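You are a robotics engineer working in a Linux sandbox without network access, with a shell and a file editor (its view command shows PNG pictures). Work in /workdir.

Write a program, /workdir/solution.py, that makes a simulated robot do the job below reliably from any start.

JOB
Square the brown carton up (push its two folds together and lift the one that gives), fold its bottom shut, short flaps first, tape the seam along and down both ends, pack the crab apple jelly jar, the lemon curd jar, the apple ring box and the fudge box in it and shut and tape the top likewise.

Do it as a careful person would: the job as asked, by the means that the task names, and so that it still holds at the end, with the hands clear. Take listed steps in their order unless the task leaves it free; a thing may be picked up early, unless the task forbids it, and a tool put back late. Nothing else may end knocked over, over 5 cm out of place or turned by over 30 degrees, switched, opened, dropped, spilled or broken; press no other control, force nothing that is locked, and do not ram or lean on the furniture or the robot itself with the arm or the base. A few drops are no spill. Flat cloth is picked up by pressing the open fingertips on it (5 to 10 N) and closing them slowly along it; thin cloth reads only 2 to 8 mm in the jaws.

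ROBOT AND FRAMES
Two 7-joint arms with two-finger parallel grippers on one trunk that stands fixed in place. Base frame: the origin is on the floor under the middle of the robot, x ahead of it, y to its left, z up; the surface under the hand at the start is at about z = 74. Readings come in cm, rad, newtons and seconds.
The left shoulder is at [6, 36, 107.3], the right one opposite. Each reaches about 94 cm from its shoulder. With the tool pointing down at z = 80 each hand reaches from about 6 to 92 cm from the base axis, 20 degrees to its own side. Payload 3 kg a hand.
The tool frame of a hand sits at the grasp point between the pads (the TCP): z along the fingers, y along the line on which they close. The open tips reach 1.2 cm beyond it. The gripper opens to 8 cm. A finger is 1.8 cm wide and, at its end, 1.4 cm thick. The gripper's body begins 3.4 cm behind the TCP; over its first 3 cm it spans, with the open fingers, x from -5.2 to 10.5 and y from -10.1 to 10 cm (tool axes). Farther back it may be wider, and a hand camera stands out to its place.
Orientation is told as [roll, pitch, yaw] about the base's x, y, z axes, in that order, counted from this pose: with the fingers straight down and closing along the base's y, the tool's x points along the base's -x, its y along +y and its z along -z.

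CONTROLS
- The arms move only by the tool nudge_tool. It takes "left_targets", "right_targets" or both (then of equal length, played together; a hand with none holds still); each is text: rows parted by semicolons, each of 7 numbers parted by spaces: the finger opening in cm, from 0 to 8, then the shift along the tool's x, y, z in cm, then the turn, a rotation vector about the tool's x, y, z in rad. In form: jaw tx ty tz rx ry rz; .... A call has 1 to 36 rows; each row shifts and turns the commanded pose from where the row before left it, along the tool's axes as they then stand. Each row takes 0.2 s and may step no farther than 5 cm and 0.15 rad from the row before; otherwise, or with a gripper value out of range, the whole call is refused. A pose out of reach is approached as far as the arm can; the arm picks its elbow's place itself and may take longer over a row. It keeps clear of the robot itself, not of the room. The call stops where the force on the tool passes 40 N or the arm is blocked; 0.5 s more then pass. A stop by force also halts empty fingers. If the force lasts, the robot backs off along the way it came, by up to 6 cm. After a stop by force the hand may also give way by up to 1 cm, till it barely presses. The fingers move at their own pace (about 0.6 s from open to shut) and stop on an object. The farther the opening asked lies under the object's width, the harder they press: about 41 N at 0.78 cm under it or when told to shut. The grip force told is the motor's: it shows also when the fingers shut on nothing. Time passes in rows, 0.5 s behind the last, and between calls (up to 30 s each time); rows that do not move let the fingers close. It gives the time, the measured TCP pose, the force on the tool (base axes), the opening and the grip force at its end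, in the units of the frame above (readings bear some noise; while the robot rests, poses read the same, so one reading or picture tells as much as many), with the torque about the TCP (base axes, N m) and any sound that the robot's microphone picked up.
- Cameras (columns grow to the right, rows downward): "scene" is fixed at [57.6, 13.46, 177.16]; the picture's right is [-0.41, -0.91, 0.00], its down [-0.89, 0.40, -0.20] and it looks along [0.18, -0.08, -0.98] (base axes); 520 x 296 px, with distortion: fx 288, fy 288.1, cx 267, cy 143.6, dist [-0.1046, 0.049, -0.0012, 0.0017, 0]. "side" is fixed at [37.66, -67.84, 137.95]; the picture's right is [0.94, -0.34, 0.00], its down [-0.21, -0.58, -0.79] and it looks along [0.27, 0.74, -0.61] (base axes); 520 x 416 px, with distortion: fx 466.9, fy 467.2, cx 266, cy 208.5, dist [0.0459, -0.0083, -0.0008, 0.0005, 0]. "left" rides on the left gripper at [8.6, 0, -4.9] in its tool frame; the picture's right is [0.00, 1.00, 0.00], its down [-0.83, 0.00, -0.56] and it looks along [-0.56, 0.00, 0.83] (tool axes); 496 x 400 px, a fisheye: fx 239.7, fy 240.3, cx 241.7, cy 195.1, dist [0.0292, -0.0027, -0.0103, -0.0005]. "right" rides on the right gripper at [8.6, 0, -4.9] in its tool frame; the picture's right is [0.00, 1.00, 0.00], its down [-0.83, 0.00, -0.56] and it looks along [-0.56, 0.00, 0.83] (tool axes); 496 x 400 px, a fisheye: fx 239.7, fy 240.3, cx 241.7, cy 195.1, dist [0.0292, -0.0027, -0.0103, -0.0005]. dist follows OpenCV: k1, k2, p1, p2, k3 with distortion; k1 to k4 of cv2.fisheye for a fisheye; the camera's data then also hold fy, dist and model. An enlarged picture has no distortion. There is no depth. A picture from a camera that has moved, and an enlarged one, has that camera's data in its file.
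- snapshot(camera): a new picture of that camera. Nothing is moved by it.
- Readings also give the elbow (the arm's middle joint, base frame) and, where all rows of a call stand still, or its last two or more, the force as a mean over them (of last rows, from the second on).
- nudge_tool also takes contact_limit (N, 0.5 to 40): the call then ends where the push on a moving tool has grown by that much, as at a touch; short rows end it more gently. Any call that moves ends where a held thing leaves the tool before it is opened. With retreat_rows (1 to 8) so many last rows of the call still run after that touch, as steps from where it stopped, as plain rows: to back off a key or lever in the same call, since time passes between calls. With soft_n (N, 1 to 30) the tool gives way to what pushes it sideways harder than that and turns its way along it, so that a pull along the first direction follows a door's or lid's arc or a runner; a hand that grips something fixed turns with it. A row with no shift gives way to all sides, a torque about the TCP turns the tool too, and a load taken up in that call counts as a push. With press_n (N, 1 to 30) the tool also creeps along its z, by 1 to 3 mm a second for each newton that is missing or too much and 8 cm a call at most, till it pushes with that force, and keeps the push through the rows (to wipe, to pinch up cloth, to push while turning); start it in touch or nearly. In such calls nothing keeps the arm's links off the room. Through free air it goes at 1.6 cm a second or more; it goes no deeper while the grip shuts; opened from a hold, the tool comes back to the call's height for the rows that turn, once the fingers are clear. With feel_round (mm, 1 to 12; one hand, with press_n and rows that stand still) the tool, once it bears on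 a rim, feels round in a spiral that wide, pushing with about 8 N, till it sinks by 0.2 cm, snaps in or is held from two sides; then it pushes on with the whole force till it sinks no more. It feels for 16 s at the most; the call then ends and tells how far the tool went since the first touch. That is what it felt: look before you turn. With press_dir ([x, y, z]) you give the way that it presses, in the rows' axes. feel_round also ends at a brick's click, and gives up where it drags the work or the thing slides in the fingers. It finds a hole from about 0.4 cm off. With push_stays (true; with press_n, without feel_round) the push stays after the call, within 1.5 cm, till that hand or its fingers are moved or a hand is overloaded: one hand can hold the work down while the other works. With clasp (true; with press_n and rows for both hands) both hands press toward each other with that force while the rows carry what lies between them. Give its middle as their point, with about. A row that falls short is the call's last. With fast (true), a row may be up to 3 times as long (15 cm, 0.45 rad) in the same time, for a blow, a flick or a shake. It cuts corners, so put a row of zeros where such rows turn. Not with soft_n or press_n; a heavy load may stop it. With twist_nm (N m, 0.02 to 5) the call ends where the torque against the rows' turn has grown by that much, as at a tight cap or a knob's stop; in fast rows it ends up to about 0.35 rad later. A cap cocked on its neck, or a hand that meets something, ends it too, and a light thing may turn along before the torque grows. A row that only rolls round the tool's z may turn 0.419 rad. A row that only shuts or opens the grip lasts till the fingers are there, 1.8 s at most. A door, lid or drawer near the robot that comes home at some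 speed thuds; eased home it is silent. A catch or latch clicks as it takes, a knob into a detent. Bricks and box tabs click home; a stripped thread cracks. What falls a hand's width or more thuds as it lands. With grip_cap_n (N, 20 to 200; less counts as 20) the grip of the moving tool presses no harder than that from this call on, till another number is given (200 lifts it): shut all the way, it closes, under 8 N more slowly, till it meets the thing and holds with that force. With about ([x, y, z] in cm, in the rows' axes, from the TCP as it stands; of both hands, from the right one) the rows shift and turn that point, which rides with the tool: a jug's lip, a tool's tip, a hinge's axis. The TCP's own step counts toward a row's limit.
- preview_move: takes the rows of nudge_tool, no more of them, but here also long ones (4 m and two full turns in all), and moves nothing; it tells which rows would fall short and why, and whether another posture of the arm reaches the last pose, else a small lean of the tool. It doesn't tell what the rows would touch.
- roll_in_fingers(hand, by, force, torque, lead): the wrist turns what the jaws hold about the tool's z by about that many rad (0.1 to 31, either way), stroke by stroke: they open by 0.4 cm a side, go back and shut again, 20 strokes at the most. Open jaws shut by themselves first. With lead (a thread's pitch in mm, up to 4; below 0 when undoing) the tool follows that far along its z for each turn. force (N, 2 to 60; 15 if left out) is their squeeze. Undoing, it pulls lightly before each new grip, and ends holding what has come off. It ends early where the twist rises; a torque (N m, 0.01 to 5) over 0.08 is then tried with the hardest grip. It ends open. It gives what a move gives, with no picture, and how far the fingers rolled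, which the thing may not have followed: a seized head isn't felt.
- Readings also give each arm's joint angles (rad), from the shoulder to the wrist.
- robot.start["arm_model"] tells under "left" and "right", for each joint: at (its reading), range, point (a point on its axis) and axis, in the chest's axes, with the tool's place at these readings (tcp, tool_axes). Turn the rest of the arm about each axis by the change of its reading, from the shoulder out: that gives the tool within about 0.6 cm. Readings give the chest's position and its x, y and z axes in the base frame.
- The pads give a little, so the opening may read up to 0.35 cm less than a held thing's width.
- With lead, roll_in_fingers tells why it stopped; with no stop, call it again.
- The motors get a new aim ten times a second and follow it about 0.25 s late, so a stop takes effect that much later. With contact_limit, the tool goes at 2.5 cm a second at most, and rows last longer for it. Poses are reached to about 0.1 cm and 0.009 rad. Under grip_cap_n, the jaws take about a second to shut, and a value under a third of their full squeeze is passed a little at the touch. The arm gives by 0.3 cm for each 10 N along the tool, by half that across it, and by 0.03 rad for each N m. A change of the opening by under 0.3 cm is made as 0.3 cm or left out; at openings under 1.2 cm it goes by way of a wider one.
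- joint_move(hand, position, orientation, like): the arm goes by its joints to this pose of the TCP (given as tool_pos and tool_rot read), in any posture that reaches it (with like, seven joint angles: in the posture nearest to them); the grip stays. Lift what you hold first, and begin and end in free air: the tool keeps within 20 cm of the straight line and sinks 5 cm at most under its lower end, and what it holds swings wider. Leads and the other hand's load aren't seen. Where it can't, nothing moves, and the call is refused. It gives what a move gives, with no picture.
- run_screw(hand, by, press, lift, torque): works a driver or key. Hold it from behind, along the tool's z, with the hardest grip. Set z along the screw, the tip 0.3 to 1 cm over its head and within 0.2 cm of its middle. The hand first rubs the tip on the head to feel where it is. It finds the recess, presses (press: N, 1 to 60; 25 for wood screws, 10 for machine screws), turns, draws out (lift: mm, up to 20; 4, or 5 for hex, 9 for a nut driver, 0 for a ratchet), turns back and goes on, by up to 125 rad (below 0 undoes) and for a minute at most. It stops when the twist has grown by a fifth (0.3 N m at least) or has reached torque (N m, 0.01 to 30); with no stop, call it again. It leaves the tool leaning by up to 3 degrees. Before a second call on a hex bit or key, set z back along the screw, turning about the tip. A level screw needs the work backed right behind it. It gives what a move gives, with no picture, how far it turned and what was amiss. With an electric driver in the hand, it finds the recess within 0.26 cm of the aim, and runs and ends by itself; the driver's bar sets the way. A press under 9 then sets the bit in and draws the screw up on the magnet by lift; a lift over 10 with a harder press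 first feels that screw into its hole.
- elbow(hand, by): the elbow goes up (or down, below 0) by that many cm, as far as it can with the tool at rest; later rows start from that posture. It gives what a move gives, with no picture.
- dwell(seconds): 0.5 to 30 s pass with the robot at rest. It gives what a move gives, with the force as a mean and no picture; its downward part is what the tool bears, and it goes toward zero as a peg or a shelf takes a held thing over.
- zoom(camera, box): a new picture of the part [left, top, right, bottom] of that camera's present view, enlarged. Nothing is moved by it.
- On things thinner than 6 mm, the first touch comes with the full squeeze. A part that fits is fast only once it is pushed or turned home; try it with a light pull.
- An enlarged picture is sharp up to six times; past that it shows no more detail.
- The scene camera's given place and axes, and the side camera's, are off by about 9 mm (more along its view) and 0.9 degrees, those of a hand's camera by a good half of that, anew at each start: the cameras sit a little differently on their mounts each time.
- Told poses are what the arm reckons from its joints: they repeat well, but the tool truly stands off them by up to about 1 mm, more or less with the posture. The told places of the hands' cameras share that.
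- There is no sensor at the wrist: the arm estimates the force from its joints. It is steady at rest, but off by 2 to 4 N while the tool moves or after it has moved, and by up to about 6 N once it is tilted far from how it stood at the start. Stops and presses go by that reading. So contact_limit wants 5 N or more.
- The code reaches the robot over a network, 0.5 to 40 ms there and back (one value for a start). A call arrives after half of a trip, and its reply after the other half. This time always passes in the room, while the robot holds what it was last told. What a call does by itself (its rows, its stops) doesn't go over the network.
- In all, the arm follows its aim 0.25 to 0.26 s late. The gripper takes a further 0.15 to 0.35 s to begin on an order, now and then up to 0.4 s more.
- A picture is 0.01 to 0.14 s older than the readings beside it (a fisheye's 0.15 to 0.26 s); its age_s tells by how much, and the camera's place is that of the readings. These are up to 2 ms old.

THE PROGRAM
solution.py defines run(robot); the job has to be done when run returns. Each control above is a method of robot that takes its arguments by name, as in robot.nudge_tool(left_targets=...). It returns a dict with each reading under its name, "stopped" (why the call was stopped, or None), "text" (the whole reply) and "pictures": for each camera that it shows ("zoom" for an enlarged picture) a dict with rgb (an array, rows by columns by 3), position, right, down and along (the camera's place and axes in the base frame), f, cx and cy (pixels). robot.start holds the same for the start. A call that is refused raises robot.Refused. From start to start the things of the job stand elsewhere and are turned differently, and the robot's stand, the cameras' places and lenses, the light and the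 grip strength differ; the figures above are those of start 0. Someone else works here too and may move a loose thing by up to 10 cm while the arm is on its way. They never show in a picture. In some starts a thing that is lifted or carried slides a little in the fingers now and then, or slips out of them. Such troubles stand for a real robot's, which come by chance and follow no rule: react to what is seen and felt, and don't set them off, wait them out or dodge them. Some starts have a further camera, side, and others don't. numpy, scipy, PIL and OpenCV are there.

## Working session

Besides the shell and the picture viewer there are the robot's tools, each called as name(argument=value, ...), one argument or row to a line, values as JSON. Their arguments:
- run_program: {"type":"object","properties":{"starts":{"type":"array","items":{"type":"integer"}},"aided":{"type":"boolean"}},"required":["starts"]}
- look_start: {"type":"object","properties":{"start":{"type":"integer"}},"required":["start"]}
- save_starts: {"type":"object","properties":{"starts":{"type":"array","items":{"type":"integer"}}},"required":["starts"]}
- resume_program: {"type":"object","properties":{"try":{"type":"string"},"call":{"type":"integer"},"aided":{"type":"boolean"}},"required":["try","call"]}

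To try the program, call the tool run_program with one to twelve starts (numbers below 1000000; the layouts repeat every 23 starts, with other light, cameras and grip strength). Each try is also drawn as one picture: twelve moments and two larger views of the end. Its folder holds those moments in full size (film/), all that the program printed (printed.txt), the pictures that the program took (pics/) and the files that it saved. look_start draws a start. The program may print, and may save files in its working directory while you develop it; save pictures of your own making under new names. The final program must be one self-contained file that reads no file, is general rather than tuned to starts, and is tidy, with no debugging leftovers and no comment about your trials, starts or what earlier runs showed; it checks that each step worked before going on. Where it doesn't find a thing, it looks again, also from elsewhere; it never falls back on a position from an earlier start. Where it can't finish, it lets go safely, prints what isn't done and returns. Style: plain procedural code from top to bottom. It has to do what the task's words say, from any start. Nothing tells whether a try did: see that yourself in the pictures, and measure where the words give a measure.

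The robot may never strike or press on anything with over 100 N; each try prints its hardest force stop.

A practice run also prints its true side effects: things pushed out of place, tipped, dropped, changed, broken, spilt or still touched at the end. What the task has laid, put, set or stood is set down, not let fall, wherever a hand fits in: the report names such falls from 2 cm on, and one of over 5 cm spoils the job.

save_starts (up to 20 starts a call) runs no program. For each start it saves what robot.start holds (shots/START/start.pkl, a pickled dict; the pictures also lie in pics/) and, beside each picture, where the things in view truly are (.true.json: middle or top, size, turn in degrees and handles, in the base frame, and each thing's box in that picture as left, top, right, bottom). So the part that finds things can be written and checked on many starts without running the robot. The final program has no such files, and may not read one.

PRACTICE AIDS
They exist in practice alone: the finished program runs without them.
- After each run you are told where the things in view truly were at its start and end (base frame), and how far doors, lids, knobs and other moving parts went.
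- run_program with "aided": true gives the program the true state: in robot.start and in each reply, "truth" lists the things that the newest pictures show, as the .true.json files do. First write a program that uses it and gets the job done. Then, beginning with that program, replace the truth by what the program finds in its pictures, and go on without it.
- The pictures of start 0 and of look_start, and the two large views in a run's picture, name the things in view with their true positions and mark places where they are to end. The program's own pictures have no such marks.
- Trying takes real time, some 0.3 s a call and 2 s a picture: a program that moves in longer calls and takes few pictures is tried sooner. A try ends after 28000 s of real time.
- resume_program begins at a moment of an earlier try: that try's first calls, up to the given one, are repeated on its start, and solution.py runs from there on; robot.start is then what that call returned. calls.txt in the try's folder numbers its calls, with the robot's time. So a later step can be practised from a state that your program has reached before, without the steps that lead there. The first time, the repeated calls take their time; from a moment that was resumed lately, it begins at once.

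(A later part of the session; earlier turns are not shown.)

```bash
cd /workdir && cat src/final.sh && bash src/final.sh && wc -l solution.py && awk 'length>135' solution.py | wc -l && grep -n "DEV\|truth\|open(\|import " solution.py | head -30
```

```text
#!/bin/bash
# the clean build: no dbg.py, no log lines
cd /workdir/src; cat a_motion.py b_vision.py b2_find.py c_steps.py main.py | grep -v -E '^\s*g?log\(|# DEV' > /workdir/solution.py
cd /workdir; python3 - <<'P'
import re,ast
s=open('solution.py').read()
s=re.sub(r'\n+(# -{20,})', r'\n\n\n\1', s); s=re.sub(r'\n{4,}', '\n\n\n', s).rstrip()+'\n'
open('solution.py','w').write(s); ast.parse(s); print(len(s.split('\n')),'lines, longest',max(map(len,s.split('\n'))))
P
1676 lines, longest 135
1675 solution.py
0
6:import contextlib
7:import itertools
8:import math
9:import warnings
11:import cv2
12:import numpy as np
13:from scipy.ndimage import binary_fill_holes
14:from scipy.spatial import ConvexHull
15:from scipy.spatial.transform import Rotation as Rot
```

```bash
cd /workdir && cp solution.py solution_v8.py && rm -rf src_v8 && cp -r src src_v8 && diff solution_v7.py solution_v8.py
```

```text
1373a1374
> ELBOW_OUT = np.array([-0.5, 0.37, 1.03, 2.1, -0.46, 0.55, 0.1])        # and in this one the other arm leaves it room for that
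1550a1552,1554
>     take_posture('right', ELBOW_OUT, (1.0,))
>     if S['now']['right_joint angles'][1] < 0:
>         raise Failed('the right elbow is in the way of the left arm')
1610c1614
<     rest('right')
---
>     rest('right', swing=0.6)
```

run_program(
  starts=[254,255,256,257,258,259,260,261,262,263,264,265],
  aided=false,
)

```text
start 254: the program ran to its end; ended at 1070 s after 465 calls; force stops 0; side effects: none; picture: runs/103_start254/film.png
truly, at the start (base frame, cm): brown carton middle [70.0, 3.7, 74.2], turned -77.0 degrees; crab apple jelly jar middle [73.1, 24.5, 77.1], turned -38.0 degrees; brown carton inside top [65.9, 2.7, 81.8], turned -77.0 degrees; lemon curd jar middle [84.3, -23.4, 77.1], turned 99.0 degrees; apple ring box middle [90.6, 13.6, 77.0], turned -57.0 degrees; fudge box middle [76.0, -29.7, 76.0], turned -94.0 degrees; brown carton left bottom flap middle [61.2, 4.7, 74.8], turned to 0.0 degrees (shut 90.0, open 0.0); brown carton left wall middle [69.3, 6.6, 74.8], turned to 2.0 degrees (shut 90.0, open 0.0); brown carton front bottom flap middle [61.6, 1.7, 74.2], turned to 0.0 degrees (shut 90.0, open 0.0); brown carton left top flap middle [77.3, 8.5, 74.8], turned to 0.0 degrees (shut 90.0, open 0.0); brown carton front top flap middle [78.4, 5.7, 74.2], turned to 0.0 degrees (shut 90.0, open 0.0)
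truly, at the end (base frame, cm): brown carton middle [73.8, -6.3, 79.0], turned -140.0 degrees; crab apple jelly jar middle [67.4, -7.0, 77.8], turned -54.0 degrees; brown carton inside top [68.8, -0.4, 74.8], turned -140.0 degrees; lemon curd jar middle [69.5, 5.5, 77.8], turned -137.0 degrees; apple ring box middle [74.0, 0.2, 77.7], turned -50.0 degrees; fudge box middle [62.7, -1.6, 76.7], turned -50.0 degrees; brown carton right top flap middle [63.3, -5.0, 83.4], turned to 89.7 degrees (shut 90.0, open 0.0); brown carton right wall middle [60.4, -7.6, 79.0], turned to 87.5 degrees (shut 90.0, open 0.0); brown carton back top flap middle [65.9, 2.1, 83.8], turned to 89.9 degrees (shut 90.0, open 0.0); brown carton back wall middle [63.4, 5.0, 79.0], turned to 92.5 degrees (shut 90.0, open 0.0); brown carton front top flap middle [71.3, -3.4, 83.8], turned to 90.0 degrees (shut 90.0, open 0.0); brown carton left top flap middle [73.9, 3.7, 83.4], turned to 89.7 degrees (shut 90.0, open 0.0); brown carton right bottom flap middle [63.3, -5.0, 74.5], turned to 89.7 degrees (shut 90.0, open 0.0); brown carton left wall middle [76.7, 6.3, 79.0], turned to 87.5 degrees (shut 90.0, open 0.0); brown carton back bottom flap middle [65.9, 2.1, 74.2], turned to 90.0 degrees (shut 90.0, open 0.0); red tape gun middle [84.6, 40.7, 76.9], turned 7.0 degrees
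truly, parts that move: brown carton left bottom flap turns from 90 (shut) to 0 (open) degrees: 0 at the start, 0 to 113.2 on the way, 89.7 at the end; brown carton left wall turns from 90 (shut) to 0 (open) degrees: 2 at the start, 2 to 135 on the way, 87.5 at the end; brown carton front bottom flap turns from 90 (shut) to 0 (open) degrees: 0 at the start, -0.8 to 90.3 on the way, 90 at the end; brown carton left top flap turns from 90 (shut) to 0 (open) degrees: 0 at the start, -122.7 to 101.8 on the way, 89.7 at the end; brown carton front top flap turns from 90 (shut) to 0 (open) degrees: 0 at the start, -125.9 to 90.3 on the way, 90 at the end; brown carton right bottom flap turns from 90 (shut) to 0 (open) degrees: -0 at the start, -0 to 119.1 on the way, 89.7 at the end; brown carton back bottom flap turns from 90 (shut) to 0 (open) degrees: 0 at the start, -1.5 to 90.3 on the way, 90 at the end; brown carton back wall turns from 90 (shut) to 0 (open) degrees: 178 at the start, 45 to 178 on the way, 92.5 at the end
The carton is packed and taped.

start 255: the program ran to its end; ended at 1060 s after 480 calls; force stops 0; side effects: none; picture: runs/103_start255/film.png
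truly, at the start (base frame, cm): crab apple jelly jar middle [66.5, 19.1, 77.1], turned 17.0 degrees; brown carton inside top [64.0, 1.2, 81.8], turned -89.0 degrees; lemon curd jar middle [60.1, -30.5, 77.1], turned 2.0 degrees; apple ring box middle [80.1, 22.2, 77.0], turned 148.0 degrees; fudge box middle [68.5, -36.3, 76.0], turned -151.0 degrees; brown carton right bottom flap middle [60.2, -16.9, 74.4], turned to -0.0 degrees (shut 90.0, open 0.0); brown carton back bottom flap middle [59.8, -13.9, 75.1], turned to 0.0 degrees (shut 90.0, open 0.0); brown carton right wall middle [68.5, -16.8, 74.4], turned to 2.0 degrees (shut 90.0, open 0.0); brown carton back wall middle [68.4, -13.7, 75.1], turned to 178.0 degrees (shut 90.0, open 0.0); brown carton right top flap middle [76.7, -16.6, 74.4], turned to -0.0 degrees (shut 90.0, open 0.0); brown carton back top flap middle [77.0, -13.6, 75.1], turned to 0.0 degrees (shut 90.0, open 0.0); brown carton left bottom flap middle [59.9, 4.2, 74.8], turned to 0.0 degrees (shut 90.0, open 0.0); brown carton left wall middle [68.1, 4.3, 74.8], turned to 2.0 degrees (shut 90.0, open 0.0); brown carton front bottom flap middle [59.6, 1.1, 74.2], turned to 0.0 degrees (shut 90.0, open 0.0); brown carton left top flap middle [76.4, 4.4, 74.8], turned to 0.0 degrees (shut 90.0, open 0.0); red tape gun middle [72.2, 37.7, 76.9], turned -1.0 degrees
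truly, at the end (base frame, cm): brown carton middle [73.1, -6.7, 79.0], turned -140.0 degrees; crab apple jelly jar middle [66.8, -7.2, 77.8], turned 6.0 degrees; brown carton inside top [68.3, -0.8, 74.8], turned -140.0 degrees; lemon curd jar middle [69.1, 5.2, 77.8], turned 120.0 degrees; apple ring box middle [73.4, -0.1, 77.7], turned 130.0 degrees; fudge box middle [62.5, -2.2, 76.7], turned -51.0 degrees; brown carton right top flap middle [62.6, -5.2, 83.4], turned to 89.7 degrees (shut 90.0, open 0.0); brown carton right wall middle [59.8, -7.8, 79.0], turned to 87.5 degrees (shut 90.0, open 0.0); red tape gun middle [73.1, 37.9, 76.9], turned 1.0 degrees; brown carton back top flap middle [65.3, 1.8, 83.8], turned to 89.9 degrees (shut 90.0, open 0.0); brown carton front top flap middle [70.7, -3.8, 83.8], turned to 90.0 degrees (shut 90.0, open 0.0); brown carton back wall middle [62.9, 4.7, 79.0], turned to 92.5 degrees (shut 90.0, open 0.0); brown carton left top flap middle [73.4, 3.3, 83.4], turned to 89.7 degrees (shut 90.0, open 0.0); brown carton right bottom flap middle [62.6, -5.2, 74.5], turned to 89.7 degrees (shut 90.0, open 0.0); brown carton left wall middle [76.2, 5.8, 79.0], turned to 87.5 degrees (shut 90.0, open 0.0); brown carton back bottom flap middle [65.3, 1.8, 74.2], turned to 90.0 degrees (shut 90.0, open 0.0)
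truly, parts that move: brown carton right bottom flap turns from 90 (shut) to 0 (open) degrees: -0 at the start, -0 to 116.1 on the way, 89.7 at the end; brown carton back bottom flap turns from 90 (shut) to 0 (open) degrees: 0 at the start, -3.6 to 90.3 on the way, 90 at the end; brown carton right wall turns from 90 (shut) to 0 (open) degrees: 2 at the start, 2 to 135 on the way, 87.5 at the end; brown carton back wall turns from 90 (shut) to 0 (open) degrees: 178 at the start, 45 to 178 on the way, 92.5 at the end; brown carton right top flap turns from 90 (shut) to 0 (open) degrees: -0 at the start, -125 to 104 on the way, 89.7 at the end; brown carton back top flap turns from 90 (shut) to 0 (open) degrees: 0 at the start, -124.8 to 90.3 on the way, 89.9 at the end; brown carton left bottom flap turns from 90 (shut) to 0 (open) degrees: 0 at the start, 0 to 113.3 on the way, 89.7 at the end; brown carton left wall turns from 90 (shut) to 0 (open) degrees: 2 at the start, 2 to 135 on the way, 87.5 at the end
The carton is packed and taped.

start 256: the program ran to its end; ended at 1049 s after 465 calls; force stops 0; side effects: none; picture: runs/103_start256/film.png
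truly, at the start (base frame, cm): brown carton middle [69.4, 0.6, 74.2], turned -80.0 degrees; crab apple jelly jar middle [64.4, 20.7, 77.1], turned -54.0 degrees; brown carton inside top [65.2, -0.1, 81.8], turned -80.0 degrees; lemon curd jar middle [57.2, -19.0, 77.1], turned -113.0 degrees; apple ring box middle [90.8, 7.8, 77.0], turned -140.0 degrees; fudge box middle [77.3, -34.1, 76.0], turned 75.0 degrees; brown carton back bottom flap middle [63.3, -15.6, 75.1], turned to 0.0 degrees (shut 90.0, open 0.0); brown carton right bottom flap middle [64.2, -18.5, 74.4], turned to -0.0 degrees (shut 90.0, open 0.0); brown carton left bottom flap middle [60.7, 2.2, 74.8], turned to 0.0 degrees (shut 90.0, open 0.0); brown carton back wall middle [71.8, -14.2, 75.1], turned to 178.0 degrees (shut 90.0, open 0.0); brown carton front bottom flap middle [60.8, -0.8, 74.2], turned to 0.0 degrees (shut 90.0, open 0.0); brown carton right wall middle [72.3, -17.2, 74.4], turned to 2.0 degrees (shut 90.0, open 0.0); brown carton left wall middle [68.9, 3.6, 74.8], turned to 2.0 degrees (shut 90.0, open 0.0); brown carton left top flap middle [77.0, 4.9, 74.8], turned to 0.0 degrees (shut 90.0, open 0.0); brown carton back top flap middle [80.4, -12.8, 75.1], turned to 0.0 degrees (shut 90.0, open 0.0); brown carton front top flap middle [77.9, 2.0, 74.2], turned to 0.0 degrees (shut 90.0, open 0.0)
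truly, at the end (base frame, cm): brown carton middle [73.8, -5.8, 79.0], turned -139.0 degrees; crab apple jelly jar middle [67.5, -6.6, 77.8], turned -63.0 degrees; brown carton inside top [68.8, 0.0, 74.8], turned -139.0 degrees; lemon curd jar middle [69.2, 6.2, 77.8], turned -5.0 degrees; fudge box middle [62.8, -1.3, 76.7], turned 131.0 degrees; brown carton right top flap middle [63.3, -4.6, 83.4], turned to 89.7 degrees (shut 90.0, open 0.0); brown carton right wall middle [60.5, -7.2, 79.0], turned to 87.5 degrees (shut 90.0, open 0.0); brown carton back top flap middle [65.8, 2.5, 83.8], turned to 89.9 degrees (shut 90.0, open 0.0); brown carton back wall middle [63.2, 5.4, 79.0], turned to 92.5 degrees (shut 90.0, open 0.0); red tape gun middle [76.2, 36.8, 76.9], turned 0.0 degrees; brown carton front top flap middle [71.3, -2.9, 83.8], turned to 90.0 degrees (shut 90.0, open 0.0); brown carton left top flap middle [73.8, 4.2, 83.4], turned to 89.7 degrees (shut 90.0, open 0.0); brown carton right bottom flap middle [63.3, -4.6, 74.5], turned to 89.7 degrees (shut 90.0, open 0.0); brown carton left wall middle [76.6, 6.9, 79.0], turned to 87.5 degrees (shut 90.0, open 0.0); brown carton back bottom flap middle [65.8, 2.5, 74.2], turned to 90.0 degrees (shut 90.0, open 0.0); brown carton left bottom flap middle [73.8, 4.2, 74.5], turned to 89.7 degrees (shut 90.0, open 0.0)
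truly, parts that move: brown carton back bottom flap turns from 90 (shut) to 0 (open) degrees: 0 at the start, -1.5 to 90.3 on the way, 90 at the end; brown carton right bottom flap turns from 90 (shut) to 0 (open) degrees: -0 at the start, -0 to 118 on the way, 89.7 at the end; brown carton left bottom flap turns from 90 (shut) to 0 (open) degrees: 0 at the start, 0 to 114.2 on the way, 89.7 at the end; brown carton back wall turns from 90 (shut) to 0 (open) degrees: 178 at the start, 45 to 178 on the way, 92.5 at the end; brown carton front bottom flap turns from 90 (shut) to 0 (open) degrees: 0 at the start, -1.5 to 90.3 on the way, 90 at the end; brown carton right wall turns from 90 (shut) to 0 (open) degrees: 2 at the start, 2 to 135 on the way, 87.5 at the end; brown carton left wall turns from 90 (shut) to 0 (open) degrees: 2 at the start, 2 to 135 on the way, 87.5 at the end; brown carton left top flap turns from 90 (shut) to 0 (open) degrees: 0 at the start, -124.2 to 102.1 on the way, 89.7 at the end
The carton is packed and taped.

start 257: the program ran to its end; ended at 1514 s after 710 calls; force stops 0; side effects: none; picture: runs/103_start257/film.png
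truly, at the start (base frame, cm): brown carton middle [73.0, 7.5, 74.2], turned -90.0 degrees; crab apple jelly jar middle [62.3, 26.0, 77.1], turned -99.0 degrees; brown carton inside top [68.8, 7.5, 81.8], turned -90.0 degrees; lemon curd jar middle [77.6, -30.7, 77.1], turned 172.0 degrees; apple ring box middle [74.1, 24.9, 77.0], turned 61.0 degrees; fudge box middle [72.2, -22.8, 76.0], turned 150.0 degrees; brown carton left bottom flap middle [64.8, 10.5, 74.8], turned to 0.0 degrees (shut 90.0, open 0.0); brown carton front bottom flap middle [64.4, 7.5, 74.2], turned to 0.0 degrees (shut 90.0, open 0.0); brown carton left wall middle [73.0, 10.5, 74.8], turned to 2.0 degrees (shut 90.0, open 0.0); red tape gun middle [72.9, 38.8, 76.9], turned 0.0 degrees; brown carton back bottom flap middle [64.4, -7.5, 75.1], turned to 0.0 degrees (shut 90.0, open 0.0); brown carton left top flap middle [81.2, 10.5, 74.8], turned to 0.0 degrees (shut 90.0, open 0.0); brown carton back wall middle [73.0, -7.5, 75.1], turned to 178.0 degrees (shut 90.0, open 0.0); brown carton front top flap middle [81.6, 7.5, 74.2], turned to 0.0 degrees (shut 90.0, open 0.0); brown carton back top flap middle [81.6, -7.5, 75.1], turned to 0.0 degrees (shut 90.0, open 0.0)
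truly, at the end (base frame, cm): brown carton middle [72.1, -7.2, 79.0], turned -141.0 degrees; crab apple jelly jar middle [65.7, -7.4, 77.8], turned -117.0 degrees; lemon curd jar middle [68.2, 5.0, 77.8], turned -71.0 degrees; apple ring box middle [72.4, -0.7, 77.7], turned -51.0 degrees; brown carton right top flap middle [61.9, -5.5, 83.4], turned to 89.7 degrees (shut 90.0, open 0.0); brown carton right wall middle [58.9, -7.9, 79.0], turned to 89.7 degrees (shut 90.0, open 0.0); brown carton front top flap middle [69.7, -4.2, 83.8], turned to 90.0 degrees (shut 90.0, open 0.0); brown carton back top flap middle [64.8, 1.8, 83.8], turned to 90.0 degrees (shut 90.0, open 0.0); brown carton back wall middle [62.4, 4.8, 79.0], turned to 90.3 degrees (shut 90.0, open 0.0); red tape gun middle [75.3, 39.0, 76.9], turned 3.0 degrees; brown carton left top flap middle [72.6, 3.1, 83.4], turned to 89.7 degrees (shut 90.0, open 0.0); brown carton left wall middle [75.5, 5.5, 79.0], turned to 89.7 degrees (shut 90.0, open 0.0); brown carton front bottom flap middle [69.7, -4.2, 74.2], turned to 90.0 degrees (shut 90.0, open 0.0); brown carton left bottom flap middle [72.6, 3.1, 74.5], turned to 89.7 degrees (shut 90.0, open 0.0)
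truly, parts that move: brown carton left bottom flap turns from 90 (shut) to 0 (open) degrees: 0 at the start, 0 to 113 on the way, 89.7 at the end; brown carton front bottom flap turns from 90 (shut) to 0 (open) degrees: 0 at the start, -1.9 to 90.3 on the way, 90 at the end; brown carton left wall turns from 90 (shut) to 0 (open) degrees: 2 at the start, 2 to 135 on the way, 89.7 at the end; brown carton back bottom flap turns from 90 (shut) to 0 (open) degrees: 0 at the start, -2.4 to 90.3 on the way, 90 at the end; brown carton left top flap turns from 90 (shut) to 0 (open) degrees: 0 at the start, -124 to 102.4 on the way, 89.7 at the end; brown carton back wall turns from 90 (shut) to 0 (open) degrees: 178 at the start, 45 to 178 on the way, 90.3 at the end; brown carton front top flap turns from 90 (shut) to 0 (open) degrees: 0 at the start, -123.4 to 90.3 on the way, 90 at the end; brown carton back top flap turns from 90 (shut) to 0 (open) degrees: 0 at the start, -125.9 to 90.3 on the way, 90 at the end
Trouble: a move did not finish: stopped in row 18 (left hand): the held thing left the tool; the commanded pose is now the measured one
Trouble: a move did not finish: stopped in row 14 (left hand): the held thing left the tool; the commanded pose is now the measured one
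The carton is packed and taped.

start 258: the program ran to its end; ended at 1067 s after 482 calls; force stops 0; side effects: none; picture: runs/103_start258/film.png
truly, at the start (base frame, cm): brown carton middle [72.9, -4.6, 74.2], turned -102.0 degrees; crab apple jelly jar middle [57.1, 5.3, 77.1], turned -129.0 degrees; brown carton inside top [68.8, -3.7, 81.8], turned -102.0 degrees; lemon curd jar middle [59.3, -34.1, 77.1], turned -142.0 degrees; apple ring box middle [69.9, 14.6, 77.0], turned -57.0 degrees; fudge box middle [67.7, -44.7, 76.0], turned 44.0 degrees; brown carton back bottom flap middle [61.2, -17.4, 75.1], turned to 0.0 degrees (shut 90.0, open 0.0); brown carton right bottom flap middle [61.0, -20.4, 74.4], turned to -0.0 degrees (shut 90.0, open 0.0); red tape gun middle [79.5, 31.4, 76.9], turned 15.0 degrees; brown carton left bottom flap middle [65.5, 0.1, 74.8], turned to 0.0 degrees (shut 90.0, open 0.0); brown carton front bottom flap middle [64.4, -2.8, 74.2], turned to 0.0 degrees (shut 90.0, open 0.0); brown carton right wall middle [69.0, -22.2, 74.4], turned to 2.0 degrees (shut 90.0, open 0.0); brown carton back wall middle [69.7, -19.3, 75.1], turned to 178.0 degrees (shut 90.0, open 0.0); brown carton left wall middle [73.5, -1.7, 74.8], turned to 2.0 degrees (shut 90.0, open 0.0)
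truly, at the end (base frame, cm): brown carton middle [72.7, -6.8, 79.0], turned -142.0 degrees; crab apple jelly jar middle [66.3, -7.4, 77.8], turned -116.0 degrees; brown carton inside top [67.9, -0.8, 74.8], turned -142.0 degrees; lemon curd jar middle [68.8, 5.1, 77.8], turned -15.0 degrees; apple ring box middle [73.2, -0.3, 77.7], turned -51.0 degrees; fudge box middle [61.8, -2.0, 76.7], turned 129.0 degrees; brown carton right top flap middle [62.2, -5.1, 83.4], turned to 89.7 degrees (shut 90.0, open 0.0); brown carton right wall middle [59.3, -7.6, 79.0], turned to 87.5 degrees (shut 90.0, open 0.0); brown carton back top flap middle [65.0, 1.9, 83.8], turned to 89.9 degrees (shut 90.0, open 0.0); brown carton front top flap middle [70.3, -3.8, 83.8], turned to 89.9 degrees (shut 90.0, open 0.0); brown carton back wall middle [62.6, 4.8, 79.0], turned to 92.5 degrees (shut 90.0, open 0.0); brown carton left top flap middle [73.1, 3.2, 83.4], turned to 89.7 degrees (shut 90.0, open 0.0); red tape gun middle [79.9, 31.5, 76.9], turned 17.0 degrees; brown carton right bottom flap middle [62.2, -5.1, 74.5], turned to 89.7 degrees (shut 90.0, open 0.0); brown carton left wall middle [76.0, 5.7, 79.0], turned to 87.5 degrees (shut 90.0, open 0.0); brown carton back bottom flap middle [65.0, 1.9, 74.2], turned to 90.0 degrees (shut 90.0, open 0.0)
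truly, parts that move: brown carton back bottom flap turns from 90 (shut) to 0 (open) degrees: 0 at the start, -1.5 to 90.3 on the way, 90 at the end; brown carton right bottom flap turns from 90 (shut) to 0 (open) degrees: -0 at the start, -0 to 117.3 on the way, 89.7 at the end; brown carton left bottom flap turns from 90 (shut) to 0 (open) degrees: 0 at the start, 0 to 113.7 on the way, 89.7 at the end; brown carton front bottom flap turns from 90 (shut) to 0 (open) degrees: 0 at the start, -0.9 to 90.3 on the way, 90 at the end; brown carton right wall turns from 90 (shut) to 0 (open) degrees: 2 at the start, 2 to 135 on the way, 87.5 at the end; brown carton back wall turns from 90 (shut) to 0 (open) degrees: 178 at the start, 45 to 178 on the way, 92.5 at the end; brown carton left wall turns from 90 (shut) to 0 (open) degrees: 2 at the start, 2 to 135 on the way, 87.5 at the end; brown carton right top flap turns from 90 (shut) to 0 (open) degrees: -0 at the start, -124.3 to 102.2 on the way, 89.7 at the end
Trouble: a hand met something on its way
The carton is packed and taped.

start 259: the program ran to its end; ended at 1044 s after 464 calls; force stops 0; side effects: none; picture: runs/103_start259/film.png
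truly, at the start (base frame, cm): brown carton middle [73.1, 16.9, 74.2], turned -83.0 degrees; crab apple jelly jar middle [53.3, 22.6, 77.1], turned -68.0 degrees; brown carton inside top [69.0, 16.4, 81.8], turned -83.0 degrees; lemon curd jar middle [61.5, -12.7, 77.1], turned -172.0 degrees; apple ring box middle [65.3, 38.0, 77.0], turned 84.0 degrees; fudge box middle [72.8, -14.8, 76.0], turned -88.0 degrees; brown carton right bottom flap middle [67.0, -1.9, 74.4], turned to -0.0 degrees (shut 90.0, open 0.0); brown carton back bottom flap middle [66.3, 1.0, 75.1], turned to 0.0 degrees (shut 90.0, open 0.0); brown carton right wall middle [75.2, -1.0, 74.4], turned to 2.0 degrees (shut 90.0, open 0.0); brown carton back wall middle [74.9, 2.0, 75.1], turned to 178.0 degrees (shut 90.0, open 0.0); brown carton left bottom flap middle [64.6, 19.0, 74.8], turned to 0.0 degrees (shut 90.0, open 0.0); brown carton front bottom flap middle [64.6, 15.9, 74.2], turned to 0.0 degrees (shut 90.0, open 0.0); brown carton left wall middle [72.8, 19.9, 74.8], turned to 2.0 degrees (shut 90.0, open 0.0)
truly, at the end (base frame, cm): brown carton middle [73.5, -5.9, 79.0], turned -140.0 degrees; brown carton inside top [68.5, -0.1, 74.8], turned -140.0 degrees; lemon curd jar middle [69.4, 5.8, 77.8], turned -71.0 degrees; apple ring box middle [73.7, 1.0, 77.7], turned -50.0 degrees; fudge box middle [62.7, -1.4, 76.7], turned -49.0 degrees; brown carton right top flap middle [62.9, -4.6, 83.4], turned to 89.9 degrees (shut 90.0, open 0.0); brown carton right wall middle [60.1, -7.2, 79.0], turned to 87.5 degrees (shut 90.0, open 0.0); brown carton back top flap middle [65.5, 2.5, 83.8], turned to 90.2 degrees (shut 90.0, open 0.0); brown carton back wall middle [63.1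, 5.4, 79.0], turned to 92.5 degrees (shut 90.0, open 0.0); brown carton front top flap middle [71.0, -3.0, 83.8], turned to 90.2 degrees (shut 90.0, open 0.0); brown carton left top flap middle [73.6, 4.0, 83.4], turned to 89.9 degrees (shut 90.0, open 0.0); brown carton right bottom flap middle [62.9, -4.6, 74.5], turned to 89.7 degrees (shut 90.0, open 0.0); brown carton left wall middle [76.4, 6.6, 79.0], turned to 87.5 degrees (shut 90.0, open 0.0); brown carton back bottom flap middle [65.5, 2.5, 74.2], turned to 90.0 degrees (shut 90.0, open 0.0); brown carton front bottom flap middle [71.0, -3.0, 74.2], turned to 90.0 degrees (shut 90.0, open 0.0); brown carton left bottom flap middle [73.6, 4.0, 74.5], turned to 89.7 degrees (shut 90.0, open 0.0)
truly, parts that move: brown carton right bottom flap turns from 90 (shut) to 0 (open) degrees: -0 at the start, -0 to 116 on the way, 89.7 at the end; brown carton back bottom flap turns from 90 (shut) to 0 (open) degrees: 0 at the start, -1.5 to 90.3 on the way, 90 at the end; brown carton right wall turns from 90 (shut) to 0 (open) degrees: 2 at the start, 2 to 135 on the way, 87.5 at the end; brown carton back wall turns from 90 (shut) to 0 (open) degrees: 178 at the start, 45 to 178 on the way, 92.5 at the end; brown carton left bottom flap turns from 90 (shut) to 0 (open) degrees: 0 at the start, 0 to 113.3 on the way, 89.7 at the end; brown carton front bottom flap turns from 90 (shut) to 0 (open) degrees: 0 at the start, -2.1 to 90.3 on the way, 90 at the end; brown carton left wall turns from 90 (shut) to 0 (open) degrees: 2 at the start, 2 to 135 on the way, 87.5 at the end; brown carton left top flap turns from 90 (shut) to 0 (open) degrees: 0 at the start, -124 to 104.4 on the way, 89.9 at the end
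The carton is packed and taped.

start 260: the program ran to its end; ended at 1197 s after 534 calls; force stops 0; side effects: none; picture: runs/103_start260/film.png
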